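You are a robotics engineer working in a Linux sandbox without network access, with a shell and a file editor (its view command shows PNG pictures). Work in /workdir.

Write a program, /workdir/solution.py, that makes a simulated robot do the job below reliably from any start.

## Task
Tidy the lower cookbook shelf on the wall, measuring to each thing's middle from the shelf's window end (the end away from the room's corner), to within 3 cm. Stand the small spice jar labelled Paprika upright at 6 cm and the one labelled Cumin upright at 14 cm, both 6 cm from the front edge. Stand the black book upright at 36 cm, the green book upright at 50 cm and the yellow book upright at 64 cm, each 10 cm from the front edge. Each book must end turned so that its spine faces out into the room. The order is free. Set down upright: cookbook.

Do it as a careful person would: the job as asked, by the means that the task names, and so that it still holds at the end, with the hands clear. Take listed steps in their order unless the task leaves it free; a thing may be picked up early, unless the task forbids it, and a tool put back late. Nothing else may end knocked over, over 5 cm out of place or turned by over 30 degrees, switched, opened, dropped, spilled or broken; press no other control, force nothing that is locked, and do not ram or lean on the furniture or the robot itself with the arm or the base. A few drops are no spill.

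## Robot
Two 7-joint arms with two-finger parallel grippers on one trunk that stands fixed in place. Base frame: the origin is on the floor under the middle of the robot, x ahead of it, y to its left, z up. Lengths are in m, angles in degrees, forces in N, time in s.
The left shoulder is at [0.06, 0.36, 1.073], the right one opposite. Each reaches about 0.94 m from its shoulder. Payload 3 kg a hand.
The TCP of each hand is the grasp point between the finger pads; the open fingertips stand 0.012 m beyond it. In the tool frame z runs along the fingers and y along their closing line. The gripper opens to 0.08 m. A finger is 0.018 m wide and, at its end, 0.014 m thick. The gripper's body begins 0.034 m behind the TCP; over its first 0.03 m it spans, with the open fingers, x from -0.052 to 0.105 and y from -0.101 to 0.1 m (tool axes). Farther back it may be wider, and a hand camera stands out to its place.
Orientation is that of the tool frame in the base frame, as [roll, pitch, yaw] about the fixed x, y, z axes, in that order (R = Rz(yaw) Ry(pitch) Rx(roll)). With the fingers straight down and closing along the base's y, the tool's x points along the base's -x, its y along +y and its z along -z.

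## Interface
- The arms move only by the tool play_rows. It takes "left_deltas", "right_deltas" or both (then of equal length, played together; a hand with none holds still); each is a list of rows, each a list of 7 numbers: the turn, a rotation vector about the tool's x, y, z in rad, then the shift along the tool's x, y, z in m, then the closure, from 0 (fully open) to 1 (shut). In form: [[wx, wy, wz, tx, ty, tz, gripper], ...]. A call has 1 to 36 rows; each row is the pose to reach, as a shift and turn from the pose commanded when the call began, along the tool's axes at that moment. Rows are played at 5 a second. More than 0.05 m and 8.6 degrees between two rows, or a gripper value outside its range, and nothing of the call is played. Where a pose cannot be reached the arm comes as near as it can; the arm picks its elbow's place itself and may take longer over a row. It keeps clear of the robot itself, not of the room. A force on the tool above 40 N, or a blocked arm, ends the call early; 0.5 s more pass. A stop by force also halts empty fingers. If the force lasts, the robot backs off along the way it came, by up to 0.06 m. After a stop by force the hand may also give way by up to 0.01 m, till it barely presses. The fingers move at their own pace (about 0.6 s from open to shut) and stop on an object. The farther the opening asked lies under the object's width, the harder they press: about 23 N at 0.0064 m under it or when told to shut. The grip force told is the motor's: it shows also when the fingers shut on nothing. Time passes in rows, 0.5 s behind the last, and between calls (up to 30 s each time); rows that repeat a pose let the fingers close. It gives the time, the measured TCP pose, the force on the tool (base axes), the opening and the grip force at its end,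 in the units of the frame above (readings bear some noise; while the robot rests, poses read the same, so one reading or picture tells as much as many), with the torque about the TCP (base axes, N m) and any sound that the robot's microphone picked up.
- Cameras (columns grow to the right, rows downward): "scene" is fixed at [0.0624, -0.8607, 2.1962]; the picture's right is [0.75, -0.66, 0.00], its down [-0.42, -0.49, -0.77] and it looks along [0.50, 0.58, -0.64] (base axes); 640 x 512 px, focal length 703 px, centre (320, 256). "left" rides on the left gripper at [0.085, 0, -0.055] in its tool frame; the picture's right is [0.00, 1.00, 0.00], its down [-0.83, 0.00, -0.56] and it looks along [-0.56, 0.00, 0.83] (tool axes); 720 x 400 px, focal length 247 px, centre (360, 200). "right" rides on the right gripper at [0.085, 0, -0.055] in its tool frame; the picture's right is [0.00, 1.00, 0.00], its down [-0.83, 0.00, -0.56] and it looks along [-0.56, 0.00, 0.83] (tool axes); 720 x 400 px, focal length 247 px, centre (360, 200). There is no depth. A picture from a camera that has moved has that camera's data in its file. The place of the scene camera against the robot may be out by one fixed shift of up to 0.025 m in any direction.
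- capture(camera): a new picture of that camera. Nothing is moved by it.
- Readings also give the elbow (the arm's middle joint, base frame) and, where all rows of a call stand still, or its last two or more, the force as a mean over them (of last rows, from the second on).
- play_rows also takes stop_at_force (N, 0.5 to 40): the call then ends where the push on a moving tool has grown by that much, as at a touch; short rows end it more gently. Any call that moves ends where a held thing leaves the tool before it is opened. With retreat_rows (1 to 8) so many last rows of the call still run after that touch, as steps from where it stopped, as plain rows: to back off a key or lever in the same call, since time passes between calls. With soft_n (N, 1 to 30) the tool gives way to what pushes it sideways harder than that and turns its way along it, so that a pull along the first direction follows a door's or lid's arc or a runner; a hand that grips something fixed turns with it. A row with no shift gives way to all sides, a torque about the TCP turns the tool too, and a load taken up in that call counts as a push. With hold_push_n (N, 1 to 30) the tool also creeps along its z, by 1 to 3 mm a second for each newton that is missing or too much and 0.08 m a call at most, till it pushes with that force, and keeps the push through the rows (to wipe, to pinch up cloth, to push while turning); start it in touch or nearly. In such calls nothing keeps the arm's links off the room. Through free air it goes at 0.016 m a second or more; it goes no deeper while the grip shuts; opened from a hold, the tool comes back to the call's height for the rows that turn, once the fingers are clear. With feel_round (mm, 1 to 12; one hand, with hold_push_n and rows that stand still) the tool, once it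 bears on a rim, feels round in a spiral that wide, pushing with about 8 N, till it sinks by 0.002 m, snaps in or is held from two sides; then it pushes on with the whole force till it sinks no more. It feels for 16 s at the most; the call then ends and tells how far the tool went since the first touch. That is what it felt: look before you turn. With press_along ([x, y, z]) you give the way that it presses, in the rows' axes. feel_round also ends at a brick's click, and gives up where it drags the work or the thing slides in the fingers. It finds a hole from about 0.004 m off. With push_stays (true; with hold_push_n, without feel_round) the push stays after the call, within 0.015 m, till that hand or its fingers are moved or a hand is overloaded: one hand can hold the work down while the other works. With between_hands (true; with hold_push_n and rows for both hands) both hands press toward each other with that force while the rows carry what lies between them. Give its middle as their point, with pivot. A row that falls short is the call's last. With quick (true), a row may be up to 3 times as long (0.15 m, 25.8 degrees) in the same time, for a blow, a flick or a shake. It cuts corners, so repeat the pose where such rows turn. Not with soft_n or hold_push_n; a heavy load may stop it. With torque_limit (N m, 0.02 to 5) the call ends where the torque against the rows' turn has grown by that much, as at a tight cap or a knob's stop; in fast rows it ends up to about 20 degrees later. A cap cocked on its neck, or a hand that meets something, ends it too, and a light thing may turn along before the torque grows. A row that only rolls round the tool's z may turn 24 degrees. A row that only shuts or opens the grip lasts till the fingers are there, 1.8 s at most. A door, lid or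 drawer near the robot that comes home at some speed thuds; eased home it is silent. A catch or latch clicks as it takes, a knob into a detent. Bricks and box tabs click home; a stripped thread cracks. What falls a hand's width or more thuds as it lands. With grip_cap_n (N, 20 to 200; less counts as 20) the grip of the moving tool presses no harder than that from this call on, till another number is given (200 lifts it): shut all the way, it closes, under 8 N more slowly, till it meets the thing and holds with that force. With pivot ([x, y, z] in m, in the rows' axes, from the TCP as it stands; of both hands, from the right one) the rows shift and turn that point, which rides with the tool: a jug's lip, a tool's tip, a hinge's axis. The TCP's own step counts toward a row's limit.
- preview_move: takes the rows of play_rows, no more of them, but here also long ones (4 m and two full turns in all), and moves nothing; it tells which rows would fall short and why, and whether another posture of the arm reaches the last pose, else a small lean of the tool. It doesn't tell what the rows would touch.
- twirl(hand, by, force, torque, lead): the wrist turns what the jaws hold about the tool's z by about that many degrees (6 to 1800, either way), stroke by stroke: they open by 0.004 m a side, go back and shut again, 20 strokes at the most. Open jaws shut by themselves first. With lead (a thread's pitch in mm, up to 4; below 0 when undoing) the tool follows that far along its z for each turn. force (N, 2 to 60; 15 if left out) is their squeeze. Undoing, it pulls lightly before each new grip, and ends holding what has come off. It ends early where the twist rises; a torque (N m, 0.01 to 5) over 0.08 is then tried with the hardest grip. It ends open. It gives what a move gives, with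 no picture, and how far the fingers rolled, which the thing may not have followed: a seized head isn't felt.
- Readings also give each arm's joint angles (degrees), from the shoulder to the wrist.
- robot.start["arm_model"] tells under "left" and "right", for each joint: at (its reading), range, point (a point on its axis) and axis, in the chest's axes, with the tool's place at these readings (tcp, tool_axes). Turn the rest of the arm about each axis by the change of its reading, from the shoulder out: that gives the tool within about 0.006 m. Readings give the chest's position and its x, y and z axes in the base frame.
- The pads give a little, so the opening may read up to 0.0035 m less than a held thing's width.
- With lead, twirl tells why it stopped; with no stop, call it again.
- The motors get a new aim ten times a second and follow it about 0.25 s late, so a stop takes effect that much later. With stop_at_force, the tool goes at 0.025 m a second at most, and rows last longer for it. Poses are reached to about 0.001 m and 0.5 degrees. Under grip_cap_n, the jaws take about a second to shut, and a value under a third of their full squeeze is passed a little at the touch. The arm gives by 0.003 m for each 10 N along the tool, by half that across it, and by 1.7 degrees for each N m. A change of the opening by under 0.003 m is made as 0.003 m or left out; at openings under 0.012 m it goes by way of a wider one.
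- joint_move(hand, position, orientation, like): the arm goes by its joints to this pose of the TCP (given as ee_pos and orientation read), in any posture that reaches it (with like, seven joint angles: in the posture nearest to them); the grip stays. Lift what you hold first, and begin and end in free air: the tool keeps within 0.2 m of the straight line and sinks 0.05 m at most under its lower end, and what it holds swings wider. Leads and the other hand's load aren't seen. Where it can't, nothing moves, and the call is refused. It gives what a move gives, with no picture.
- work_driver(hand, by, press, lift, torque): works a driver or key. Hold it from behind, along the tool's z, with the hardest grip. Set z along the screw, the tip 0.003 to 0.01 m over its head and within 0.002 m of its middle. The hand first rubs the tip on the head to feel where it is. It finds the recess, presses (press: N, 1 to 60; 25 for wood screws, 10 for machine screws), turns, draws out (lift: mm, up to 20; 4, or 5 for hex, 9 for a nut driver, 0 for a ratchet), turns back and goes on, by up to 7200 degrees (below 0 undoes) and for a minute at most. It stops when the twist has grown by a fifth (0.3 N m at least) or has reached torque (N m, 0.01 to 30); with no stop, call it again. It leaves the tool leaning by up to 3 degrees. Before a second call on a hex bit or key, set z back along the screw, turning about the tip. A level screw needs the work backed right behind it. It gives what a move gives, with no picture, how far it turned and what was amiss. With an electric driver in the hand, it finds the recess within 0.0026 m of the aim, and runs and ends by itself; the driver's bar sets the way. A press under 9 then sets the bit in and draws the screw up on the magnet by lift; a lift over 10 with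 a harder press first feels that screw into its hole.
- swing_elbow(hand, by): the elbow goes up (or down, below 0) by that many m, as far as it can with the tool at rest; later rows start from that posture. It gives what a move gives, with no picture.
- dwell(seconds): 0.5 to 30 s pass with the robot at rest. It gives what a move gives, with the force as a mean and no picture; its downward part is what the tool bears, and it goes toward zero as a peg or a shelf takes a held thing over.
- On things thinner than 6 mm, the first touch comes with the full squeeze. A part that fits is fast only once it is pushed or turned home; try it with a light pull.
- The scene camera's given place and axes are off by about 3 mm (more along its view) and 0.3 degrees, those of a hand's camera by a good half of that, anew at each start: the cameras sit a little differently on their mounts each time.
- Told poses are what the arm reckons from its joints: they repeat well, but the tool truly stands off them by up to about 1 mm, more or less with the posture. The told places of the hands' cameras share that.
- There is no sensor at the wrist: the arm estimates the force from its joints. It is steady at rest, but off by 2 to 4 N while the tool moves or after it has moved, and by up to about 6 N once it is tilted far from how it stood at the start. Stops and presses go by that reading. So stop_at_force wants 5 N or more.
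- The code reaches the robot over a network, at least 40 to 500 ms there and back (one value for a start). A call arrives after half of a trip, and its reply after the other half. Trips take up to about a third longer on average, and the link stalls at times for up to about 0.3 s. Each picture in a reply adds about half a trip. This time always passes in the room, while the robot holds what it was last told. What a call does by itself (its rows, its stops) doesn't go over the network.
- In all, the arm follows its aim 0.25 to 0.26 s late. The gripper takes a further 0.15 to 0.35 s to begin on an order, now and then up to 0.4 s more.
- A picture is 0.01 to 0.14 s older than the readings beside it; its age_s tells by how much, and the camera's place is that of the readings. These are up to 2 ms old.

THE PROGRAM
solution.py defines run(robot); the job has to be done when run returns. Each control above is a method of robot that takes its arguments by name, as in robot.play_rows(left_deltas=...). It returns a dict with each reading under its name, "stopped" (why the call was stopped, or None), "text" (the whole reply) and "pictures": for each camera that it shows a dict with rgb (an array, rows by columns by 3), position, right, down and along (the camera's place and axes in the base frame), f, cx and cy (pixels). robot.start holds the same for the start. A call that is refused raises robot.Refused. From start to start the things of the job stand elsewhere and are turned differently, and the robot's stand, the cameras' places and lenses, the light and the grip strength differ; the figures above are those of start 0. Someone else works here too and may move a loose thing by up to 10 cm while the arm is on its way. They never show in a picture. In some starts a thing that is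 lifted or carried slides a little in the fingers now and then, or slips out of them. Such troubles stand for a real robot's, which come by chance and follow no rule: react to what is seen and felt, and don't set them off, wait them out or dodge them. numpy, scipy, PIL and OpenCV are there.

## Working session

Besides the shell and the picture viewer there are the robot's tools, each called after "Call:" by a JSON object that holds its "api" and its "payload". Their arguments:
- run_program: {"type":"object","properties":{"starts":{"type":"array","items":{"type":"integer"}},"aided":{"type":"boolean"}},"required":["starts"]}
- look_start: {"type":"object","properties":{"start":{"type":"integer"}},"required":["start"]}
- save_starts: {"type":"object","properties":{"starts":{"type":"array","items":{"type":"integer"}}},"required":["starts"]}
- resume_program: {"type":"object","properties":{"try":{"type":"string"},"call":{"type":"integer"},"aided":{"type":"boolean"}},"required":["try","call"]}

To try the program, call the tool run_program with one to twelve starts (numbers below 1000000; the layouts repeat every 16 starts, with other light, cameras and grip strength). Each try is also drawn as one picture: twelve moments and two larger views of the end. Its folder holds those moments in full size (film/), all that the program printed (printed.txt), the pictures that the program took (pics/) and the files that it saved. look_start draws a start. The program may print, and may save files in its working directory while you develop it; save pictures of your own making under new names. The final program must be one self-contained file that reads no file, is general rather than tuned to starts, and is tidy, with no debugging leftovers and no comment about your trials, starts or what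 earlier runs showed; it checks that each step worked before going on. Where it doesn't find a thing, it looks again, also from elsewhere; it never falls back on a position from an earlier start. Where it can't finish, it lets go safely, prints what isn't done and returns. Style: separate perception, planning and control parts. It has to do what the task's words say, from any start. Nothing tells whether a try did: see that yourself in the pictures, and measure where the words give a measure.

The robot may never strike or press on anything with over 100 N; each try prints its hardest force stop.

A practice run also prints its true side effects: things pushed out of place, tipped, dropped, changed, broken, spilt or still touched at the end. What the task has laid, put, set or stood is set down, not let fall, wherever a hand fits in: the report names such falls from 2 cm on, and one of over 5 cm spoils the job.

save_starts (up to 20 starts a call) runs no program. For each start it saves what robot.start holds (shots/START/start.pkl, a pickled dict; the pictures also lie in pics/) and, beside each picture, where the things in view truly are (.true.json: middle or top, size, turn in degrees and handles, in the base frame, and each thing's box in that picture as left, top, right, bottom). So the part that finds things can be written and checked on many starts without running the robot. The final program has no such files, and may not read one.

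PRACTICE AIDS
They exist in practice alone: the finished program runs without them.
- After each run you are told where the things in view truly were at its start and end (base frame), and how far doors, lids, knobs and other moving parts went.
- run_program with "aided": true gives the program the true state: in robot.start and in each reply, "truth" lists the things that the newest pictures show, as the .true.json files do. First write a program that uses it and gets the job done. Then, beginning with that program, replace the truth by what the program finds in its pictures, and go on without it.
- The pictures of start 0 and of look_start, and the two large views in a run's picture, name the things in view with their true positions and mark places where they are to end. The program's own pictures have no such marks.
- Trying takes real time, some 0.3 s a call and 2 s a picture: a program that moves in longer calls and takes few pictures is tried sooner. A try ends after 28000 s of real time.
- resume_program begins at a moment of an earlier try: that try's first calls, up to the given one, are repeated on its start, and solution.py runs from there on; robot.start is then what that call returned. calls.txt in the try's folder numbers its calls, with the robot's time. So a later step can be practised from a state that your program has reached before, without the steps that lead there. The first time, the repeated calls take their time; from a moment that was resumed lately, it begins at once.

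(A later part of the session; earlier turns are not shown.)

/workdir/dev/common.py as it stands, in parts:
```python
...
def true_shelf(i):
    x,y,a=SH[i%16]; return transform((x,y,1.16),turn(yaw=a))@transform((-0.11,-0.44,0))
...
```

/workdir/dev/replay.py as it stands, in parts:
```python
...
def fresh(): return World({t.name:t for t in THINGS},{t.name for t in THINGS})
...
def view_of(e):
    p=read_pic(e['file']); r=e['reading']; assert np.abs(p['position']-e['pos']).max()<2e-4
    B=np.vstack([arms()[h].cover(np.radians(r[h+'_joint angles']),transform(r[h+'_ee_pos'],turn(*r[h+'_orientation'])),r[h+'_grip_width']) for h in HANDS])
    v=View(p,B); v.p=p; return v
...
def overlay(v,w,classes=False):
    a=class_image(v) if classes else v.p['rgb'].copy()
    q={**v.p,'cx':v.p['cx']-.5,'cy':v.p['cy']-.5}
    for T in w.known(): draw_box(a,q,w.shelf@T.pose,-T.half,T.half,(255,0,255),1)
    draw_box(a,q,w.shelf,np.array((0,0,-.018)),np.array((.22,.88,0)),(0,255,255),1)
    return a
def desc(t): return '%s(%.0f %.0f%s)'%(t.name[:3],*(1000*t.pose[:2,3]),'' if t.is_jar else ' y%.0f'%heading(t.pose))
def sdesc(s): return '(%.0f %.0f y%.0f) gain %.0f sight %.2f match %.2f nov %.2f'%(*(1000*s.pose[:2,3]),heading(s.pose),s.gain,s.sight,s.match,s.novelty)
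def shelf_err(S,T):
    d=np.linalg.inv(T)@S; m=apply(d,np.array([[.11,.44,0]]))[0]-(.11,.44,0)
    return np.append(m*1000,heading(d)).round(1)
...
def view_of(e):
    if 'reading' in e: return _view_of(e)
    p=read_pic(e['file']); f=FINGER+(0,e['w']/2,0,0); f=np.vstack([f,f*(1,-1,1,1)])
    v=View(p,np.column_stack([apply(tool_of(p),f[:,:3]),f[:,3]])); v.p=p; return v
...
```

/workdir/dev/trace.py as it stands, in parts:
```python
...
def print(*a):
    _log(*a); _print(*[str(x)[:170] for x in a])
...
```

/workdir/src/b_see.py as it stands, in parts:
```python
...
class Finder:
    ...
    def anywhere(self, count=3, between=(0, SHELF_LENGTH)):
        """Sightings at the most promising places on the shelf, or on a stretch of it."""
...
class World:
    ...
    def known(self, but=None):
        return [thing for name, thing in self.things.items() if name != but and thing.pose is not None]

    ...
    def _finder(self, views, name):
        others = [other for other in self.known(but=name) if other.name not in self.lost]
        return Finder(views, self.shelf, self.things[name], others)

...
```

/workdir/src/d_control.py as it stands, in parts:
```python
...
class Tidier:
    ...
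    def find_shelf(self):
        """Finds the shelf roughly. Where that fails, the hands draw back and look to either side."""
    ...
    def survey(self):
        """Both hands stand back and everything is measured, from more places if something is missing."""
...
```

Call:
{"api": "run_program", "payload": {"starts": [200,201,202,203,204,205,206,207,208,209,210,211]}}

```text
start 200: the program ran to its end; ended at 280 s after 160 calls; force stops 0; side effects: none; picture: runs/017_start200/film.png
truly, at the start (base frame, m): paprika jar middle [0.755, -0.114, 1.209], turned -174.0 degrees; lower cookbook shelf top [0.79, 0.04, 1.16], turned 90.0 degrees; cumin jar middle [0.753, -0.006, 1.209], turned 107.0 degrees; cookbook middle [0.765, 0.203, 1.26], turned -90.0 degrees; cookbook middle [0.76, 0.289, 1.265], turned -90.0 degrees; cookbook middle [0.77, 0.379, 1.27], turned -90.0 degrees
truly, at the end (base frame, m): paprika jar middle [0.741, -0.339, 1.209], turned 163.0 degrees; lower cookbook shelf top [0.79, 0.04, 1.16], turned 90.0 degrees; cumin jar middle [0.745, -0.261, 1.209], turned 85.0 degrees; cookbook middle [0.784, -0.039, 1.26], turned -91.0 degrees; cookbook middle [0.777, 0.101, 1.265], turned -90.0 degrees; cookbook middle [0.78, 0.242, 1.27], turned -90.0 degrees; woven basket middle [0.764, -0.21, 1.57], turned -90.0 degrees; cumin jar flip lid middle [0.746, -0.261, 1.261], turned to -0.0 degrees (shut 0.0, open 125.0); paprika jar flip lid middle [0.741, -0.338, 1.261], turned to -0.0 degrees (shut 0.0, open 125.0); cookbook middle [0.779, 0.347, 1.531], turned -88.0 degrees
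truly, parts that move: paprika jar flip lid turns from 0 (shut) to 125 (open) degrees: -0 at the start, -0 to -0 on the way, -0 at the end; cumin jar flip lid turns from 0 (shut) to 125 (open) degrees: -0 at the start, -0 to -0 on the way, -0 at the end; waffle iron lid turns from 0 (shut) to 100 (open) degrees: -0 at the start, -0 to -0 on the way, -0 at the end; water filter tap turns from 0 (shut) to 45 (open) degrees: 0 at the start, 0 to 0 on the way, 0 at the end
Looking again: stopped in row 6 (left hand): the force on the tool changed by as much as was asked; the commanded pose now lies on the row's line, as far along as the tool got
Done: both jars and all three books stand in their places.

start 201: the program ran to its end; ended at 274 s after 145 calls; force stops 0; side effects: none; picture: runs/017_start201/film.png
truly, at the start (base frame, m): paprika jar middle [0.793, -0.039, 1.209], turned 142.0 degrees; lower cookbook shelf top [0.84, -0.01, 1.16], turned 90.0 degrees; cumin jar middle [0.802, 0.05, 1.209], turned -135.0 degrees; cookbook middle [0.815, 0.153, 1.26], turned -90.0 degrees; cookbook middle [0.81, 0.239, 1.265], turned -90.0 degrees; cookbook middle [0.82, 0.329, 1.27], turned -90.0 degrees; cumin jar flip lid middle [0.801, 0.051, 1.261], turned to -0.0 degrees (shut 0.0, open 125.0); paprika jar flip lid middle [0.794, -0.038, 1.261], turned to -0.0 degrees (shut 0.0, open 125.0); cookbook middle [0.829, 0.297, 1.531], turned -88.0 degrees
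truly, at the end (base frame, m): paprika jar middle [0.786, -0.385, 1.209], turned 117.0 degrees; cumin jar middle [0.789, -0.306, 1.209], turned 171.0 degrees; cookbook middle [0.83, -0.089, 1.26], turned -90.0 degrees; cookbook middle [0.835, 0.051, 1.265], turned -90.0 degrees; cookbook middle [0.836, 0.191, 1.27], turned -90.0 degrees; cumin jar flip lid middle [0.79, -0.305, 1.261], turned to -0.0 degrees (shut 0.0, open 125.0); woven basket middle [0.814, -0.26, 1.57], turned -90.0 degrees; paprika jar flip lid middle [0.787, -0.385, 1.261], turned to -0.0 degrees (shut 0.0, open 125.0); cookbook middle [0.829, 0.297, 1.531], turned -88.0 degrees
truly, parts that move: cumin jar flip lid turns from 0 (shut) to 125 (open) degrees: -0 at the start, -0 to -0 on the way, -0 at the end; paprika jar flip lid turns from 0 (shut) to 125 (open) degrees: -0 at the start, -0 to -0 on the way, -0 at the end; waffle iron lid turns from 0 (shut) to 100 (open) degrees: -0 at the start, -0 to -0 on the way, -0 at the end
Done: both jars and all three books stand in their places.

start 202: the program ran to its end; ended at 302 s after 150 calls; force stops 0; side effects: none; picture: runs/017_start202/film.png
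truly, at the start (base frame, m): paprika jar middle [0.622, -0.08, 1.209], turned -87.0 degrees; lower cookbook shelf top [0.69, -0.01, 1.16], turned 90.0 degrees; cumin jar middle [0.621, 0.068, 1.209], turned 163.0 degrees; cookbook middle [0.665, 0.153, 1.26], turned -90.0 degrees; cookbook middle [0.66, 0.239, 1.265], turned -90.0 degrees; cookbook middle [0.67, 0.329, 1.27], turned -90.0 degrees; cumin jar flip lid middle [0.621, 0.069, 1.261], turned to -0.0 degrees (shut 0.0, open 125.0); cookbook middle [0.679, 0.297, 1.531], turned -88.0 degrees; paprika jar flip lid middle [0.621, -0.08, 1.261], turned to -0.0 degrees (shut 0.0, open 125.0); woven basket middle [0.664, -0.26, 1.57], turned -90.0 degrees
truly, at the end (base frame, m): paprika jar middle [0.638, -0.383, 1.209], turned -111.0 degrees; cumin jar middle [0.644, -0.309, 1.209], turned 126.0 degrees; cookbook middle [0.682, -0.089, 1.26], turned -90.0 degrees; cookbook middle [0.683, 0.051, 1.265], turned -90.0 degrees; cookbook middle [0.687, 0.19, 1.27], turned -90.0 degrees; cumin jar flip lid middle [0.645, -0.308, 1.261], turned to -0.0 degrees (shut 0.0, open 125.0); woven basket middle [0.664, -0.26, 1.57], turned -90.0 degrees; paprika jar flip lid middle [0.637, -0.383, 1.261], turned to -0.0 degrees (shut 0.0, open 125.0); cookbook middle [0.679, 0.297, 1.531], turned -88.0 degrees
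truly, parts that move: cumin jar flip lid turns from 0 (shut) to 125 (open) degrees: -0 at the start, -0 to -0 on the way, -0 at the end; paprika jar flip lid turns from 0 (shut) to 125 (open) degrees: -0 at the start, -0 to -0 on the way, -0 at the end; waffle iron lid turns from 0 (shut) to 100 (open) degrees: -0 at the start, -0 to -0 on the way, -0 at the end
Done: both jars and all three books stand in their places.

start 203: the program ran to its end; ended at 294 s after 157 calls; force stops 0; side effects: none; picture: runs/017_start203/film.png
truly, at the start (base frame, m): paprika jar middle [0.688, 0.025, 1.209], turned 163.0 degrees; lower cookbook shelf top [0.74, 0.09, 1.16], turned 90.0 degrees; cumin jar middle [0.68, 0.191, 1.209], turned -91.0 degrees; cookbook middle [0.715, 0.253, 1.26], turned -90.0 degrees; cookbook middle [0.71, 0.339, 1.265], turned -90.0 degrees; cookbook middle [0.72, 0.429, 1.27], turned -90.0 degrees; cumin jar flip lid middle [0.679, 0.191, 1.261], turned to -0.0 degrees (shut 0.0, open 125.0); cookbook middle [0.729, 0.397, 1.531], turned -88.0 degrees; paprika jar flip lid middle [0.688, 0.026, 1.261], turned to -0.0 degrees (shut 0.0, open 125.0); woven basket middle [0.714, -0.16, 1.57], turned -90.0 degrees
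truly, at the end (base frame, m): paprika jar middle [0.692, -0.287, 1.209], turned 138.0 degrees; cumin jar middle [0.694, -0.207, 1.209], turned -151.0 degrees; cookbook middle [0.731, 0.012, 1.26], turned -90.0 degrees; cookbook middle [0.732, 0.152, 1.265], turned -90.0 degrees; cookbook middle [0.73, 0.292, 1.27], turned -90.0 degrees; cumin jar flip lid middle [0.693, -0.206, 1.261], turned to -0.0 degrees (shut 0.0, open 125.0); woven basket middle [0.714, -0.16, 1.57], turned -90.0 degrees; cookbook middle [0.729, 0.397, 1.531], turned -88.0 degrees; paprika jar flip lid middle [0.693, -0.286, 1.261], turned to -0.0 degrees (shut 0.0, open 125.0)
truly, parts that move: cumin jar flip lid turns from 0 (shut) to 125 (open) degrees: -0 at the start, -0 to -0 on the way, -0 at the end; paprika jar flip lid turns from 0 (shut) to 125 (open) degrees: -0 at the start, -0 to -0 on the way, -0 at the end; waffle iron lid turns from 0 (shut) to 100 (open) degrees: -0 at the start, -0 to -0 on the way, -0 at the end; water filter tap turns from 0 (shut) to 45 (open) degrees: 0 at the start, 0 to 0 on the way, 0 at the end
Done: both jars and all three books stand in their places.

start 204: the program ran to its end; ended at 324 s after 174 calls; force stops 0; side effects: none; picture: runs/017_start204/film.png
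truly, at the start (base frame, m): paprika jar middle [0.783, -0.045, 1.209], turned -153.0 degrees; lower cookbook shelf top [0.84, -0.01, 1.16], turned 90.0 degrees; cumin jar middle [0.775, 0.045, 1.209], turned 43.0 degrees; cookbook middle [0.815, 0.153, 1.26], turned -90.0 degrees; cookbook middle [0.81, 0.239, 1.265], turned -90.0 degrees; cookbook middle [0.82, 0.329, 1.27], turned -90.0 degrees; paprika jar flip lid middle [0.783, -0.044, 1.261], turned to -0.0 degrees (shut 0.0, open 125.0); cumin jar flip lid middle [0.776, 0.044, 1.261], turned to -0.0 degrees (shut 0.0, open 125.0); woven basket middle [0.814, -0.26, 1.57], turned -90.0 degrees
truly, at the end (base frame, m): paprika jar middle [0.791, -0.391, 1.209], turned 172.0 degrees; cumin jar middle [0.795, -0.312, 1.209], turned 3.0 degrees; cookbook middle [0.834, -0.091, 1.26], turned -90.0 degrees; cookbook middle [0.831, 0.05, 1.265], turned -90.0 degrees; cookbook middle [0.829, 0.188, 1.27], turned -90.0 degrees; cumin jar flip lid middle [0.795, -0.313, 1.261], turned to -0.0 degrees (shut 0.0, open 125.0); woven basket middle [0.814, -0.26, 1.57], turned -90.0 degrees; cookbook middle [0.829, 0.297, 1.531], turned -88.0 degrees; paprika jar flip lid middle [0.792, -0.39, 1.261], turned to -0.0 degrees (shut 0.0, open 125.0)
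truly, parts that move: paprika jar flip lid turns from 0 (shut) to 125 (open) degrees: -0 at the start, -0 to -0 on the way, -0 at the end; cumin jar flip lid turns from 0 (shut) to 125 (open) degrees: -0 at the start, -0 to -0 on the way, -0 at the end; waffle iron lid turns from 0 (shut) to 100 (open) degrees: -0 at the start, -0 to -0 on the way, -0 at the end
Looking again: stopped in row 3 (left hand): the force on the tool changed by as much as was asked; the commanded pose now lies on the row's line, as far along as the tool got
Done: both jars and all three books stand in their places.

start 205: the program ran to its end; ended at 306 s after 166 calls; force stops 0; side effects: none; picture: runs/017_start205/film.png
truly, at the start (base frame, m): paprika jar middle [0.609, -0.186, 1.209], turned -112.0 degrees; lower cookbook shelf top [0.64, -0.01, 1.16], turned 90.0 degrees; cumin jar middle [0.609, -0.028, 1.209], turned -98.0 degrees; cookbook middle [0.615, 0.153, 1.26], turned -90.0 degrees; cookbook middle [0.61, 0.239, 1.265], turned -90.0 degrees; cookbook middle [0.62, 0.329, 1.27], turned -90.0 degrees; paprika jar flip lid middle [0.608, -0.185, 1.261], turned to -0.0 degrees (shut 0.0, open 125.0); cumin jar flip lid middle [0.608, -0.028, 1.261], turned to -0.0 degrees (shut 0.0, open 125.0); cookbook middle [0.629, 0.297, 1.531], turned -88.0 degrees
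truly, at the end (base frame, m): paprika jar middle [0.594, -0.392, 1.209], turned -127.0 degrees; cumin jar middle [0.597, -0.311, 1.209], turned -123.0 degrees; cookbook middle [0.633, -0.091, 1.26], turned -91.0 degrees; cookbook middle [0.632, 0.049, 1.265], turned -90.0 degrees; cookbook middle [0.634, 0.188, 1.27], turned -90.0 degrees; cumin jar flip lid middle [0.596, -0.311, 1.261], turned to -0.0 degrees (shut 0.0, open 125.0); woven basket middle [0.614, -0.26, 1.57], turned -90.0 degrees; cookbook middle [0.629, 0.297, 1.531], turned -88.0 degrees; paprika jar flip lid middle [0.593, -0.392, 1.261], turned to -0.0 degrees (shut 0.0, open 125.0)
truly, parts that move: paprika jar flip lid turns from 0 (shut) to 125 (open) degrees: -0 at the start, -0 to -0 on the way, -0 at the end; cumin jar flip lid turns from 0 (shut) to 125 (open) degrees: -0 at the start, -0 to -0 on the way, -0 at the end; waffle iron lid turns from 0 (shut) to 100 (open) degrees: -0 at the start, -0 to -0 on the way, -0 at the end
Looking again: the paprika jar seems to have moved
Done: both jars and all three books stand in their places.

start 206: the program ran to its end; ended at 273 s after 138 calls; force stops 0; side effects: none; picture: runs/017_start206/film.png
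truly, at the start (base frame, m): paprika jar middle [0.703, -0.188, 1.209], turned 41.0 degrees; lower cookbook shelf top [0.74, -0.01, 1.16], turned 90.0 degrees; cumin jar middle [0.708, -0.022, 1.209], turned -75.0 degrees; cookbook middle [0.715, 0.153, 1.26], turned -90.0 degrees; cookbook middle [0.71, 0.239, 1.265], turned -90.0 degrees; cookbook middle [0.72, 0.329, 1.27], turned -90.0 degrees; paprika jar flip lid middle [0.704, -0.189, 1.261], turned to -0.0 degrees (shut 0.0, open 125.0); woven basket middle [0.714, -0.26, 1.57], turned -90.0 degrees; cookbook middle [0.729, 0.297, 1.531], turned -88.0 degrees; cumin jar flip lid middle [0.707, -0.022, 1.261], turned to -0.0 degrees (shut 0.0, open 125.0)
truly, at the end (base frame, m): paprika jar middle [0.686, -0.388, 1.209], turned 31.0 degrees; cumin jar middle [0.689, -0.309, 1.209], turned -101.0 degrees; cookbook middle [0.729, -0.089, 1.26], turned -90.0 degrees; cookbook middle [0.729, 0.051, 1.265], turned -90.0 degrees; cookbook middle [0.728, 0.19, 1.27], turned -90.0 degrees; cumin jar flip lid middle [0.688, -0.309, 1.261], turned to -0.0 degrees (shut 0.0, open 125.0); woven basket middle [0.714, -0.26, 1.57], turned -90.0 degrees; cookbook middle [0.729, 0.297, 1.531], turned -88.0 degrees; paprika jar flip lid middle [0.687, -0.389, 1.261], turned to -0.0 degrees (shut 0.0, open 125.0)
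truly, parts that move: paprika jar flip lid turns from 0 (shut) to 125 (open) degrees: -0 at the start, -0 to -0 on the way, -0 at the end; cumin jar flip lid turns from 0 (shut) to 125 (open) degrees: -0 at the start, -0 to -0 on the way, -0 at the end; waffle iron lid turns from 0 (shut) to 100 (open) degrees: -0 at the start, -0 to -0 on the way, -0 at the end
Done: both jars and all three books stand in their places.

start 207: the program ran to its end; ended at 311 s after 153 calls; force stops 0; side effects: none; picture: runs/017_start207/film.png
truly, at the start (base frame, m): paprika jar middle [0.69, -0.13, 1.209], turned -90.0 degrees; lower cookbook shelf top [0.74, -0.01, 1.16], turned 90.0 degrees; cumin jar middle [0.677, 0.092, 1.209], turned 95.0 degrees; cookbook middle [0.715, 0.153, 1.26], turned -90.0 degrees; cookbook middle [0.71, 0.239, 1.265], turned -90.0 degrees; cookbook middle [0.72, 0.329, 1.27], turned -90.0 degrees; paprika jar flip lid middle [0.689, -0.13, 1.261], turned to -0.0 degrees (shut 0.0, open 125.0); woven basket middle [0.714, -0.26, 1.57], turned -90.0 degrees; cumin jar flip lid middle [0.678, 0.092, 1.261], turned to -0.0 degrees (shut 0.0, open 125.0)
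truly, at the end (base frame, m): paprika jar middle [0.694, -0.388, 1.209], turned -105.0 degrees; cumin jar middle [0.696, -0.309, 1.209], turned 36.0 degrees; cookbook middle [0.74, -0.09, 1.26], turned -90.0 degrees; cookbook middle [0.739, 0.05, 1.265], turned -90.0 degrees; cookbook middle [0.735, 0.19, 1.27], turned -91.0 degrees; cumin jar flip lid middle [0.696, -0.31, 1.261], turned to -0.0 degrees (shut 0.0, open 125.0); woven basket middle [0.714, -0.26, 1.57], turned -90.0 degrees; cookbook middle [0.729, 0.297, 1.531], turned -88.0 degrees; paprika jar flip lid middle [0.693, -0.388, 1.261], turned to -0.0 degrees (shut 0.0, open 125.0)
truly, parts that move: paprika jar flip lid turns from 0 (shut) to 125 (open) degrees: -0 at the start, -0 to -0 on the way, -0 at the end; cumin jar flip lid turns from 0 (shut) to 125 (open) degrees: -0 at the start, -0 to -0 on the way, -0 at the end; waffle iron lid turns from 0 (shut) to 100 (open) degrees: -0 at the start, -0 to -0 on the way, -0 at the end
Done: both jars and all three books stand in their places.

start 208: the program ran to its end; ended at 271 s after 152 calls; force stops 0; side effects: none; picture: runs/017_start208/film.png
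truly, at the start (base frame, m): paprika jar middle [0.673, -0.189, 1.209], turned -150.0 degrees; lower cookbook shelf top [0.74, -0.01, 1.16], turned 90.0 degrees; cumin jar middle [0.657, -0.11, 1.209], turned -140.0 degrees; cookbook middle [0.715, 0.153, 1.26], turned -90.0 degrees; cookbook middle [0.71, 0.239, 1.265], turned -90.0 degrees; cookbook middle [0.72, 0.329, 1.27], turned -90.0 degrees; cumin jar flip lid middle [0.656, -0.109, 1.261], turned to -0.0 degrees (shut 0.0, open 125.0); paprika jar flip lid middle [0.673, -0.188, 1.261], turned to -0.0 degrees (shut 0.0, open 125.0); cookbook middle [0.729, 0.297, 1.531], turned -88.0 degrees; woven basket middle [0.714, -0.26, 1.57], turned -90.0 degrees
truly, at the end (base frame, m): paprika jar middle [0.687, -0.386, 1.209], turned -169.0 degrees; cumin jar middle [0.688, -0.306, 1.209], turned -165.0 degrees; cookbook middle [0.727, -0.086, 1.26], turned -90.0 degrees; cookbook middle [0.728, 0.054, 1.265], turned -90.0 degrees; cookbook middle [0.728, 0.193, 1.27], turned -90.0 degrees; cumin jar flip lid middle [0.688, -0.305, 1.261], turned to -0.0 degrees (shut 0.0, open 125.0); woven basket middle [0.714, -0.26, 1.57], turned -90.0 degrees; cookbook middle [0.729, 0.297, 1.531], turned -88.0 degrees; paprika jar flip lid middle [0.687, -0.386, 1.261], turned to -0.0 degrees (shut 0.0, open 125.0)
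truly, parts that move: cumin jar flip lid turns from 0 (shut) to 125 (open) degrees: -0 at the start, -0 to -0 on the way, -0 at the end; paprika jar flip lid turns from 0 (shut) to 125 (open) degrees: -0 at the start, -0 to -0 on the way, -0 at the end; waffle iron lid turns from 0 (shut) to 100 (open) degrees: -0 at the start, -0 to -0 on the way, -0 at the end
Done: both jars and all three books stand in their places.

start 209: the program ran to its end; ended at 225 s after 140 calls; force stops 0; side effects: none; picture: runs/017_start209/film.png
truly, at the start (base frame, m): paprika jar middle [0.756, -0.207, 1.209], turned -150.0 degrees; lower cookbook shelf top [0.79, 0.04, 1.16], turned 90.0 degrees; cumin jar middle [0.757, 0.031, 1.209], turned -146.0 degrees; cookbook middle [0.765, 0.203, 1.26], turned -90.0 degrees; cookbook middle [0.76, 0.289, 1.265], turned -90.0 degrees; cookbook middle [0.77, 0.379, 1.27], turned -90.0 degrees; woven basket middle [0.764, -0.21, 1.57], turned -90.0 degrees; paprika jar flip lid middle [0.756, -0.206, 1.261], turned to -0.0 degrees (shut 0.0, open 125.0); cumin jar flip lid middle [0.757, 0.032, 1.261], turned to -0.0 degrees (shut 0.0, open 125.0)
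truly, at the end (base frame, m): paprika jar middle [0.739, -0.341, 1.209], turned -160.0 degrees; cumin jar middle [0.741, -0.262, 1.209], turned -171.0 degrees; cookbook middle [0.778, -0.04, 1.26], turned -90.0 degrees; cookbook middle [0.775, 0.099, 1.265], turned -90.0 degrees; cookbook middle [0.775, 0.238, 1.27], turned -90.0 degrees; cumin jar flip lid middle [0.74, -0.261, 1.261], turned to -0.0 degrees (shut 0.0, open 125.0); woven basket middle [0.764, -0.21, 1.57], turned -90.0 degrees; paprika jar flip lid middle [0.739, -0.34, 1.261], turned to -0.0 degrees (shut 0.0, open 125.0); cookbook middle [0.779, 0.347, 1.531], turned -88.0 degrees
truly, parts that move: paprika jar flip lid turns from 0 (shut) to 125 (open) degrees: -0 at the start, -0 to -0 on the way, -0 at the end; cumin jar flip lid turns from 0 (shut) to 125 (open) degrees: -0 at the start, -0 to -0 on the way, -0 at the end; waffle iron lid turns from 0 (shut) to 100 (open) degrees: -0 at the start, -0 to -0 on the way, -0 at the end; water filter tap turns from 0 (shut) to 45 (open) degrees: 0 at the start, 0 to 0 on the way, 0 at the end
Done: both jars and all three books stand in their places.

start 210: the program ran to its end; ended at 215 s after 135 calls; force stops 0; side effects: none; picture: runs/017_start210/film.png
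truly, at the start (base frame, m): paprika jar middle [0.686, -0.224, 1.209], turned -23.0 degrees; lower cookbook shelf top [0.74, -0.01, 1.16], turned 90.0 degrees; cumin jar middle [0.667, -0.108, 1.209], turned 86.0 degrees; cookbook middle [0.715, 0.153, 1.26], turned -90.0 degrees; cookbook middle [0.71, 0.239, 1.265], turned -90.0 degrees; cookbook middle [0.72, 0.329, 1.27], turned -90.0 degrees; cumin jar flip lid middle [0.668, -0.108, 1.261], turned to -0.0 degrees (shut 0.0, open 125.0); cookbook middle [0.729, 0.297, 1.531], turned -88.0 degrees; paprika jar flip lid middle [0.686, -0.225, 1.261], turned to -0.0 degrees (shut 0.0, open 125.0); woven basket middle [0.714, -0.26, 1.57], turned -90.0 degrees
truly, at the end (base frame, m): paprika jar middle [0.685, -0.388, 1.209], turned -63.0 degrees; cumin jar middle [0.685, -0.31, 1.209], turned 86.0 degrees; cookbook middle [0.728, -0.091, 1.26], turned -91.0 degrees; cookbook middle [0.733, 0.05, 1.265], turned -91.0 degrees; cookbook middle [0.727, 0.191, 1.27], turned -90.0 degrees; cumin jar flip lid middle [0.686, -0.31, 1.261], turned to -0.0 degrees (shut 0.0, open 125.0); woven basket middle [0.714, -0.26, 1.57], turned -90.0 degrees; paprika jar flip lid middle [0.684, -0.389, 1.261], turned to -0.0 degrees (shut 0.0, open 125.0); cookbook middle [0.729, 0.297, 1.531], turned -88.0 degrees
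truly, parts that move: cumin jar flip lid turns from 0 (shut) to 125 (open) degrees: -0 at the start, -0 to -0 on the way, -0 at the end; paprika jar flip lid turns from 0 (shut) to 125 (open) degrees: -0 at the start, -0 to -0 on the way, -0 at the end; waffle iron lid turns from 0 (shut) to 100 (open) degrees: -0 at the start, -0 to -0 on the way, -0 at the end
Done: both jars and all three books stand in their places.

start 211: the program ran to its end; ended at 349 s after 112 calls; force stops 0; side effects: none; picture: runs/017_start211/film.png
truly, at the start (base frame, m): paprika jar middle [0.653, -0.198, 1.209], turned 15.0 degrees; lower cookbook shelf top [0.69, -0.01, 1.16], turned 90.0 degrees; cumin jar middle [0.638, -0.043, 1.209], turned -180.0 degrees; cookbook middle [0.665, 0.153, 1.26], turned -90.0 degrees; cookbook middle [0.66, 0.239, 1.265], turned -90.0 degrees; cookbook middle [0.67, 0.329, 1.27], turned -90.0 degrees; paprika jar flip lid middle [0.653, -0.199, 1.261], turned to -0.0 degrees (shut 0.0, open 125.0); cumin jar flip lid middle [0.638, -0.042, 1.261], turned to -0.0 degrees (shut 0.0, open 125.0); cookbook middle [0.679, 0.297, 1.531], turned -88.0 degrees
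truly, at the end (base frame, m): paprika jar middle [0.637, -0.386, 1.209], turned 2.0 degrees; lower cookbook shelf top [0.69, -0.01, 1.16], turned 90.0 degrees; cumin jar middle [0.639, -0.307, 1.209], turned 155.0 degrees; cookbook middle [0.665, 0.153, 1.26], turned -90.0 degrees; cookbook middle [0.66, 0.239, 1.265], turned -90.0 degrees; cookbook middle [0.67, 0.329, 1.27], turned -90.0 degrees; cumin jar flip lid middle [0.639, -0.306, 1.261], turned to -0.0 degrees (shut 0.0, open 125.0); cookbook middle [0.679, 0.297, 1.531], turned -88.0 degrees; paprika jar flip lid middle [0.637, -0.387, 1.261], turned to -0.0 degrees (shut 0.0, open 125.0)
truly, parts that move: paprika jar flip lid turns from 0 (shut) to 125 (open) degrees: -0 at the start, -0 to -0 on the way, -0 at the end; cumin jar flip lid turns from 0 (shut) to 125 (open) degrees: -0 at the start, -0 to -0 on the way, -0 at the end; waffle iron lid turns from 0 (shut) to 100 (open) degrees: -0 at the start, -0 to -0 on the way, -0 at the end; waffle iron switch turns from 0 (shut) to 44 (open) degrees: -0 at the start, -0 to -0 on the way, -0 at the end
Looking again: no move was found
Looking again: no move was found
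Stopped, as there is no safe way to move what is left. Not in place: black book, green book, yellow book.
```

```bash
cd /workdir; ls runs/017_start211/pics | grep png | tr '\n' ' '; cat runs/017_start211/calls.txt | awk '{printf "%s:%s:%s ", $1,$2,substr($4,1,4)}'; echo; cat runs/017_start211/pics/$(ls runs/017_start211/pics | grep json | tail -1)
```

```text
000_left.png 000_right.png 000_scene.png 007_left.png 008_right.png 014_right.png 024_left.png 032_right.png 041_left.png 042_right.png 047_left.png 048_right.png 050_right.png 056_left.png 057_right.png 059_left.png 060_right.png 066_left.png 067_right.png 071_left.png 072_right.png 076_left.png 077_right.png 080_right.png 085_left.png 086_right.png 088_left.png 089_right.png 092_left.png 093_right.png 098_left.png 099_right.png 104_left.png 105_right.png 110_right.png 119_left.png 124_left.png 126_right.png 130_right.png 138_left.png 1:3.4:play 2:5.3:play 3:8.1:play 4:10.3:play 5:10.4:capt 6:10.7:capt 7:17.9:play 8:20.9:play 9:24.0:play 10:24.2:capt 11:34.1:play 12:37.2:play 13:40.3:play 14:44.6:play 15:47.7:play 16:50.8:play 17:50.9:capt 18:61.8:play 19:65.1:play 20:67.6:play 21:70.0:play 22:71.7:play 23:71.9:capt 24:79.3:play 25:80.7:play 26:86.2:play 27:88.3:play 28:91.8:play 29:91.9:capt 30:92.2:capt 31:94.6:play 32:94.8:prev 33:97.3:play 34:97.5:capt 35:97.8:capt 36:101.3:play 37:101.5:capt 38:103.8:play 39:105.3:play 40:109.8:play 41:110.0:capt 42:110.3:capt 43:115.1:play 44:115.2:capt 45:115.5:capt 46:117.0:play 47:118.7:play 48:125.0:play 49:125.1:capt 50:125.4:capt 51:130.3:play 52:132.6:play 53:132.8:capt 54:133.1:capt 55:135.2:play 56:135.4:prev 57:137.1:play 58:137.3:capt 59:137.6:capt 60:141.2:play 61:141.3:capt 62:143.7:play 63:144.9:play 64:148.8:play 65:149.0:capt 66:149.4:capt 67:154.2:play 68:154.4:capt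 69:154.7:capt 70:159.6:play 71:159.8:capt 72:160.0:capt 73:162.0:play 74:163.7:play 75:169.6:play 76:169.8:capt 77:170.1:capt 78:202.2:play 79:204.4:play 80:206.7:play 81:206.9:capt 82:207.2:capt 83:214.8:play 84:217.8:play 85:220.9:play 86:221.1:capt 87:230.8:play 88:234.2:play 89:236.7:play 90:240.9:play 91:244.0:play 92:247.1:play 93:247.2:capt 94:257.0:play 95:260.1:play 96:263.1:play 97:293.3:capt 98:293.6:capt 99:300.9:play 100:304.0:play 101:307.0:play 102:307.2:capt 103:317.3:play 104:320.4:play 105:323.4:play 106:327.6:play 107:330.6:play 108:333.7:play 109:333.9:capt 110:343.5:play 111:346.7:play 112:348.5:play 
{"position": [0.3221, 0.0752, 1.4192], "right": [-0.0675, -0.9977, -0.0004], "down": [-0.5905, 0.0403, -0.8061], "along": [0.8042, -0.0541, -0.5918], "f": 246.7, "cx": 360.0, "cy": 200.0, "age_s": 0.127}
```

View /workdir/runs/017_start211/film.png

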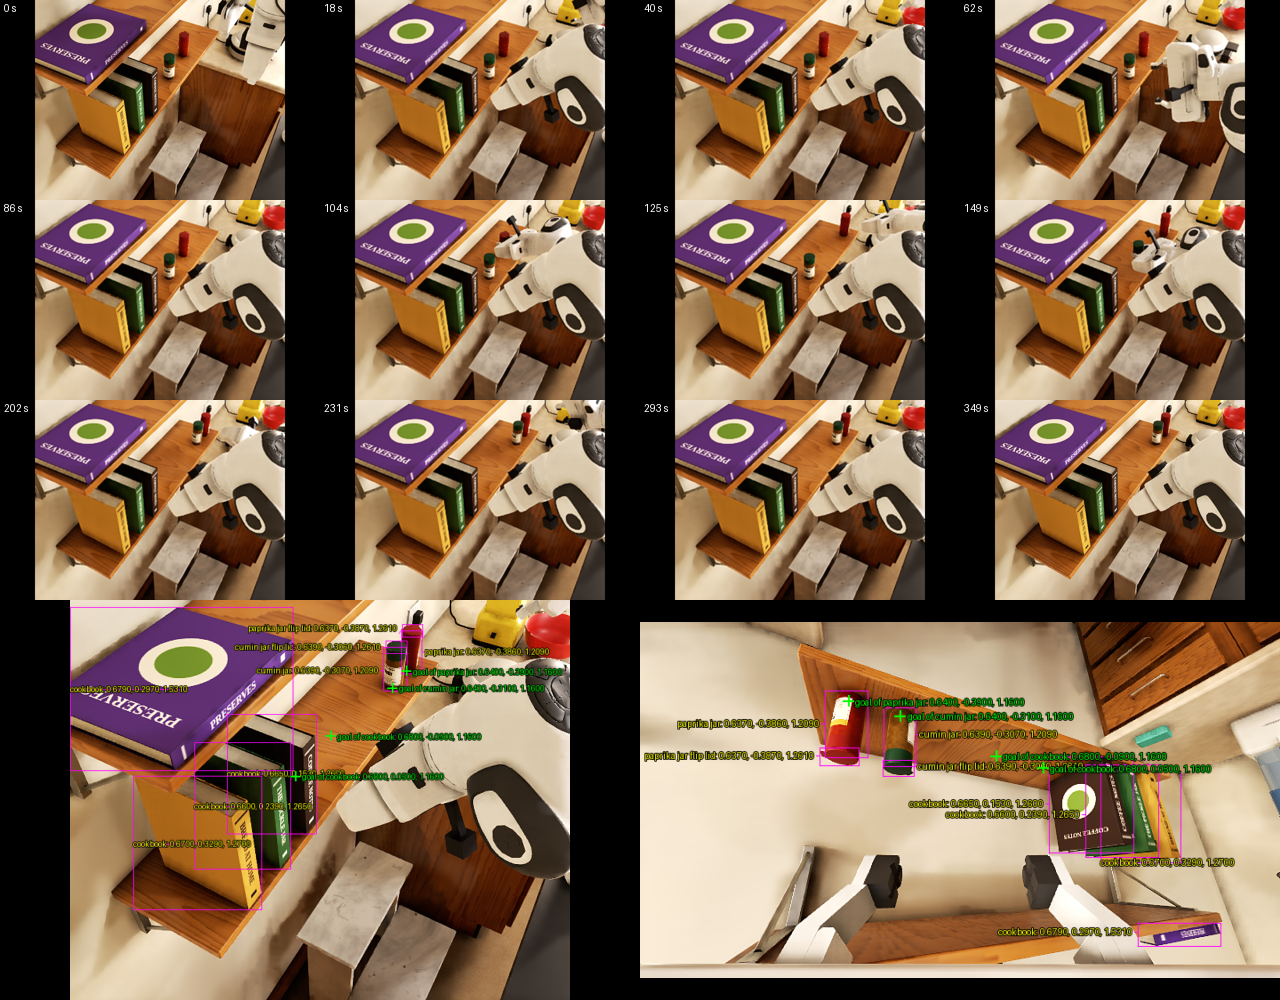

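```bash
cd /workdir; cat > dev/r1.py <<'E'
"""replay a survey from the pictures of a run without log: r1.py run n1,n2,.. [thing]"""
from replay import *
run=sys.argv[1]; start=int(re.search(r'start(\d+)',run).group(1)); S=true_shelf(start%16)
def vw(n):
    f=glob.glob(f'/workdir/runs/{run}/pics/{n:03d}_*.png')[0]; return view_of(dict(file=f,w=.08))
if __name__=='__main__':
    V=[vw(n) for n in eval(sys.argv[2])]; w=fresh(); w.shelf=S; print(w.find_shelf(V[:2]),shelf_err(w.shelf,S))
    w.survey(V[:2]); print([desc(t) for t in w.known()],w.lost)
    for v in V[2:]:
        if w.lost: w.survey(V[:2]+[v]); print([desc(t) for t in w.known()],w.lost)
    if len(sys.argv)>3:
        for s in w._finder(V[:2],sys.argv[3]).anywhere(): print(sdesc(s))
    im=np.vstack([np.hstack([overlay(v,w),overlay(v,w,True)]) for v in V[:3]]); cv2.imwrite('view/a.png',im[...,::-1])
E
python3 dev/r1.py 017_start211 7,8,14,24,32 "black book"
```

```text
True [ 1.6  3.1  0.  -0.3]
['pap(69 245)', 'cum(19 684)', 'bla(83 600 y-2)', 'gre(75 686 y1)', 'yel(77 794 y24)'] {'black book', 'green book'}
['pap(73 247)', 'cum(19 684)', 'bla(83 601 y-0)', 'gre(79 685 y0)', 'yel(79 795 y24)'] {'black book', 'green book'}
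['pap(73 247)', 'cum(53 404)', 'bla(83 603 y1)', 'gre(75 687 y1)', 'yel(85 776 y1)'] {'black book'}
['pap(70 245)', 'cum(52 402)', 'bla(96 657 y32)', 'gre(78 685 y1)', 'yel(85 776 y1)'] set()
(84 600 y-1) gain 1889 sight 6.67 match 0.48 nov 0.27
(84 599 y-1) gain 1892 sight 6.66 match 0.48 nov 0.27
(91 647 y35) gain 960 sight 5.09 match 0.45 nov 0.17
```

View /workdir/view/a.png

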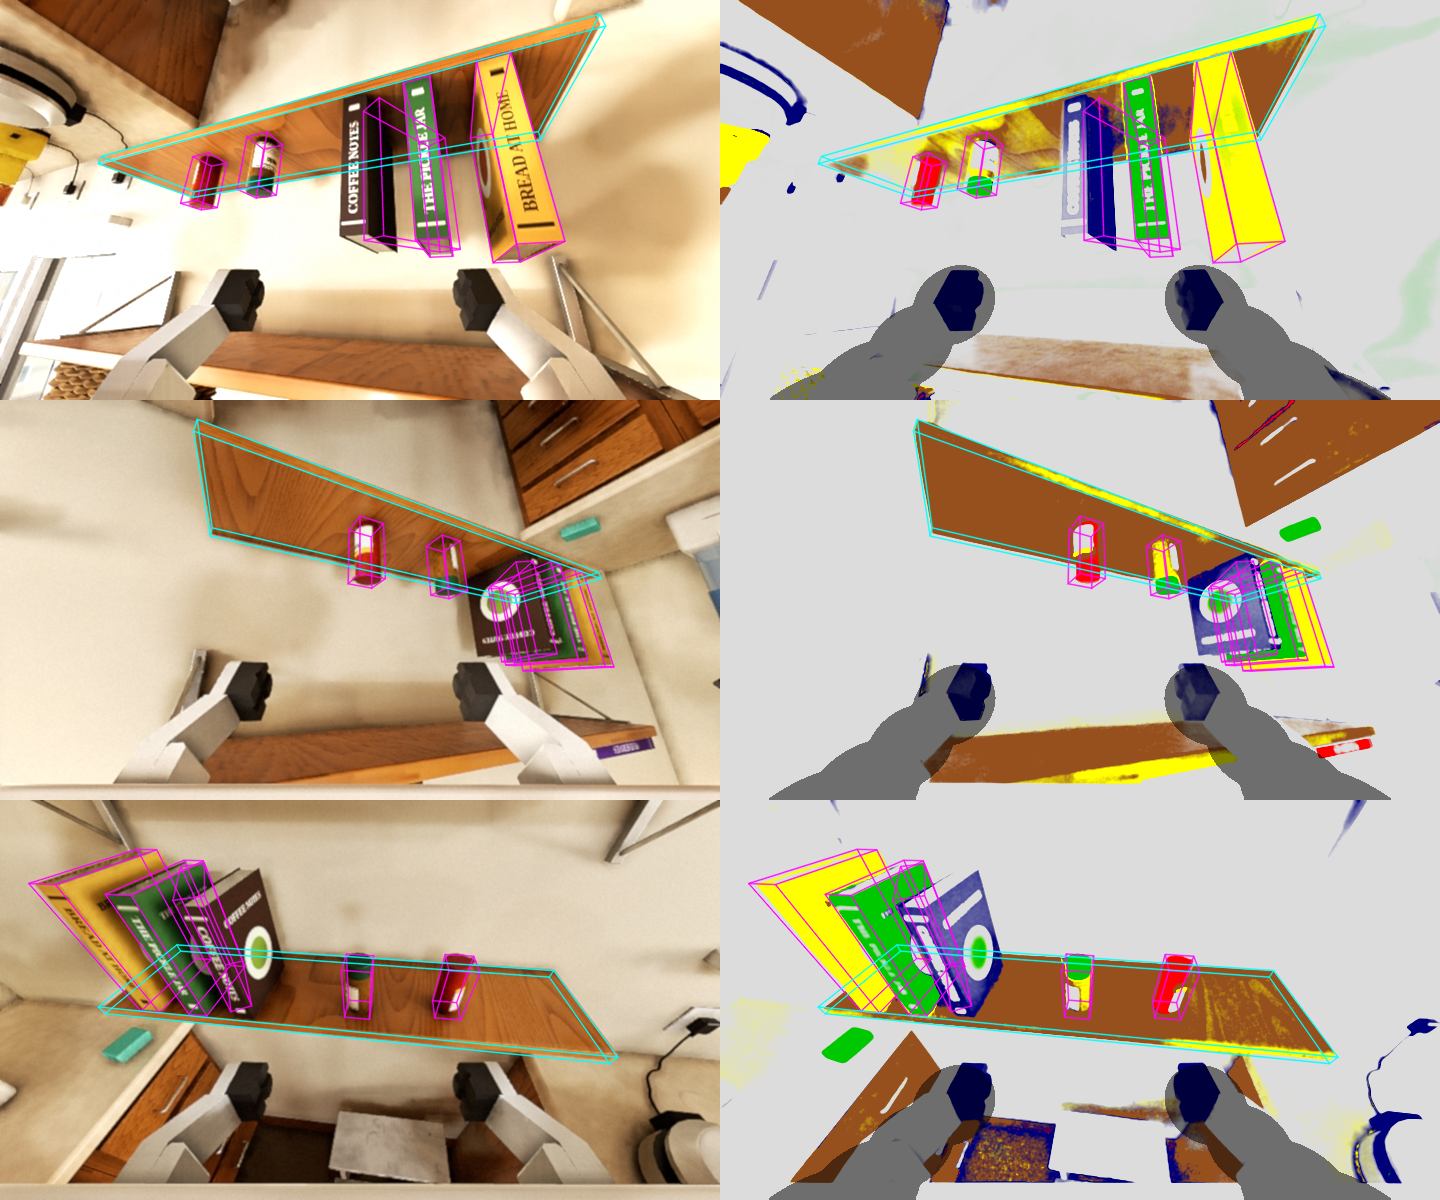

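Call:
{"api": "save_starts", "payload": {"starts": [300,301,302,303,304,305,306,307,308,309,310,311,312,313,314,315,316,317,318,319]}}

```text
shots/300: start.pkl, pics/000_scene.true.json, pics/000_right.true.json, pics/000_left.true.json
shots/301: start.pkl, pics/000_scene.true.json, pics/000_right.true.json, pics/000_left.true.json
shots/302: start.pkl, pics/000_scene.true.json, pics/000_right.true.json, pics/000_left.true.json
shots/303: start.pkl, pics/000_scene.true.json, pics/000_right.true.json, pics/000_left.true.json
shots/304: start.pkl, pics/000_scene.true.json, pics/000_right.true.json, pics/000_left.true.json
shots/305: start.pkl, pics/000_scene.true.json, pics/000_right.true.json, pics/000_left.true.json
shots/306: start.pkl, pics/000_scene.true.json, pics/000_right.true.json, pics/000_left.true.json
shots/307: start.pkl, pics/000_scene.true.json, pics/000_right.true.json, pics/000_left.true.json
shots/308: start.pkl, pics/000_scene.true.json, pics/000_right.true.json, pics/000_left.true.json
shots/309: start.pkl, pics/000_scene.true.json, pics/000_right.true.json, pics/000_left.true.json
shots/310: start.pkl, pics/000_scene.true.json, pics/000_right.true.json, pics/000_left.true.json
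shots/311: start.pkl, pics/000_scene.true.json, pics/000_right.true.json, pics/000_left.true.json
shots/312: start.pkl, pics/000_scene.true.json, pics/000_right.true.json, pics/000_left.true.json
shots/313: start.pkl, pics/000_scene.true.json, pics/000_right.true.json, pics/000_left.true.json
shots/314: start.pkl, pics/000_scene.true.json, pics/000_right.true.json, pics/000_left.true.json
shots/315: start.pkl, pics/000_scene.true.json, pics/000_right.true.json, pics/000_left.true.json
shots/316: start.pkl, pics/000_scene.true.json, pics/000_right.true.json, pics/000_left.true.json
shots/317: start.pkl, pics/000_scene.true.json, pics/000_right.true.json, pics/000_left.true.json
shots/318: start.pkl, pics/000_scene.true.json, pics/000_right.true.json, pics/000_left.true.json
shots/319: start.pkl, pics/000_scene.true.json, pics/000_right.true.json, pics/000_left.true.json
```

Call:
{"api": "save_starts", "payload": {"starts": [320,321,322,323,324,325,326,327,328,329,330,331,332,333,334,335,336,337,338,339]}}

```text
shots/320: start.pkl, pics/000_scene.true.json, pics/000_right.true.json, pics/000_left.true.json
shots/321: start.pkl, pics/000_scene.true.json, pics/000_right.true.json, pics/000_left.true.json
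shots/322: start.pkl, pics/000_scene.true.json, pics/000_right.true.json, pics/000_left.true.json
shots/323: start.pkl, pics/000_scene.true.json, pics/000_right.true.json, pics/000_left.true.json
shots/324: start.pkl, pics/000_scene.true.json, pics/000_right.true.json, pics/000_left.true.json
shots/325: start.pkl, pics/000_scene.true.json, pics/000_right.true.json, pics/000_left.true.json
shots/326: start.pkl, pics/000_scene.true.json, pics/000_right.true.json, pics/000_left.true.json
shots/327: start.pkl, pics/000_scene.true.json, pics/000_right.true.json, pics/000_left.true.json
shots/328: start.pkl, pics/000_scene.true.json, pics/000_right.true.json, pics/000_left.true.json
shots/329: start.pkl, pics/000_scene.true.json, pics/000_right.true.json, pics/000_left.true.json
shots/330: start.pkl, pics/000_scene.true.json, pics/000_right.true.json, pics/000_left.true.json
shots/331: start.pkl, pics/000_scene.true.json, pics/000_right.true.json, pics/000_left.true.json
shots/332: start.pkl, pics/000_scene.true.json, pics/000_right.true.json, pics/000_left.true.json
shots/333: start.pkl, pics/000_scene.true.json, pics/000_right.true.json, pics/000_left.true.json
shots/334: start.pkl, pics/000_scene.true.json, pics/000_right.true.json, pics/000_left.true.json
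shots/335: start.pkl, pics/000_scene.true.json, pics/000_right.true.json, pics/000_left.true.json
shots/336: start.pkl, pics/000_scene.true.json, pics/000_right.true.json, pics/000_left.true.json
shots/337: start.pkl, pics/000_scene.true.json, pics/000_right.true.json, pics/000_left.true.json
shots/338: start.pkl, pics/000_scene.true.json, pics/000_right.true.json, pics/000_left.true.json
shots/339: start.pkl, pics/000_scene.true.json, pics/000_right.true.json, pics/000_left.true.json
```

Call:
{"api": "save_starts", "payload": {"starts": [340,341,342,343,344,345,346,347,348,349,350,351,352,353,354,355,356,357,358,359]}}

```text
shots/340: start.pkl, pics/000_scene.true.json, pics/000_right.true.json, pics/000_left.true.json
shots/341: start.pkl, pics/000_scene.true.json, pics/000_right.true.json, pics/000_left.true.json
shots/342: start.pkl, pics/000_scene.true.json, pics/000_right.true.json, pics/000_left.true.json
shots/343: start.pkl, pics/000_scene.true.json, pics/000_right.true.json, pics/000_left.true.json
shots/344: start.pkl, pics/000_scene.true.json, pics/000_right.true.json, pics/000_left.true.json
shots/345: start.pkl, pics/000_scene.true.json, pics/000_right.true.json, pics/000_left.true.json
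shots/346: start.pkl, pics/000_scene.true.json, pics/000_right.true.json, pics/000_left.true.json
shots/347: start.pkl, pics/000_scene.true.json, pics/000_right.true.json, pics/000_left.true.json
shots/348: start.pkl, pics/000_scene.true.json, pics/000_right.true.json, pics/000_left.true.json
shots/349: start.pkl, pics/000_scene.true.json, pics/000_right.true.json, pics/000_left.true.json
shots/350: start.pkl, pics/000_scene.true.json, pics/000_right.true.json, pics/000_left.true.json
shots/351: start.pkl, pics/000_scene.true.json, pics/000_right.true.json, pics/000_left.true.json
shots/352: start.pkl, pics/000_scene.true.json, pics/000_right.true.json, pics/000_left.true.json
shots/353: start.pkl, pics/000_scene.true.json, pics/000_right.true.json, pics/000_left.true.json
shots/354: start.pkl, pics/000_scene.true.json, pics/000_right.true.json, pics/000_left.true.json
shots/355: start.pkl, pics/000_scene.true.json, pics/000_right.true.json, pics/000_left.true.json
shots/356: start.pkl, pics/000_scene.true.json, pics/000_right.true.json, pics/000_left.true.json
shots/357: start.pkl, pics/000_scene.true.json, pics/000_right.true.json, pics/000_left.true.json
shots/358: start.pkl, pics/000_scene.true.json, pics/000_right.true.json, pics/000_left.true.json
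shots/359: start.pkl, pics/000_scene.true.json, pics/000_right.true.json, pics/000_left.true.json
```

Call:
{"api": "save_starts", "payload": {"starts": [360,361,362,363,364,365,366,367,368,369,370,371,372,373,374,375,376,377,378,211]}}

```text
shots/360: start.pkl, pics/000_scene.true.json, pics/000_right.true.json, pics/000_left.true.json
shots/361: start.pkl, pics/000_scene.true.json, pics/000_right.true.json, pics/000_left.true.json
shots/362: start.pkl, pics/000_scene.true.json, pics/000_right.true.json, pics/000_left.true.json
shots/363: start.pkl, pics/000_scene.true.json, pics/000_right.true.json, pics/000_left.true.json
shots/364: start.pkl, pics/000_scene.true.json, pics/000_right.true.json, pics/000_left.true.json
shots/365: start.pkl, pics/000_scene.true.json, pics/000_right.true.json, pics/000_left.true.json
shots/366: start.pkl, pics/000_scene.true.json, pics/000_right.true.json, pics/000_left.true.json
shots/367: start.pkl, pics/000_scene.true.json, pics/000_right.true.json, pics/000_left.true.json
shots/368: start.pkl, pics/000_scene.true.json, pics/000_right.true.json, pics/000_left.true.json
shots/369: start.pkl, pics/000_scene.true.json, pics/000_right.true.json, pics/000_left.true.json
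shots/370: start.pkl, pics/000_scene.true.json, pics/000_right.true.json, pics/000_left.true.json
shots/371: start.pkl, pics/000_scene.true.json, pics/000_right.true.json, pics/000_left.true.json
shots/372: start.pkl, pics/000_scene.true.json, pics/000_right.true.json, pics/000_left.true.json
shots/373: start.pkl, pics/000_scene.true.json, pics/000_right.true.json, pics/000_left.true.json
shots/374: start.pkl, pics/000_scene.true.json, pics/000_right.true.json, pics/000_left.true.json
shots/375: start.pkl, pics/000_scene.true.json, pics/000_right.true.json, pics/000_left.true.json
shots/376: start.pkl, pics/000_scene.true.json, pics/000_right.true.json, pics/000_left.true.json
shots/377: start.pkl, pics/000_scene.true.json, pics/000_right.true.json, pics/000_left.true.json
shots/378: start.pkl, pics/000_scene.true.json, pics/000_right.true.json, pics/000_left.true.json
shots/211: start.pkl, pics/000_scene.true.json, pics/000_right.true.json, pics/000_left.true.json
```

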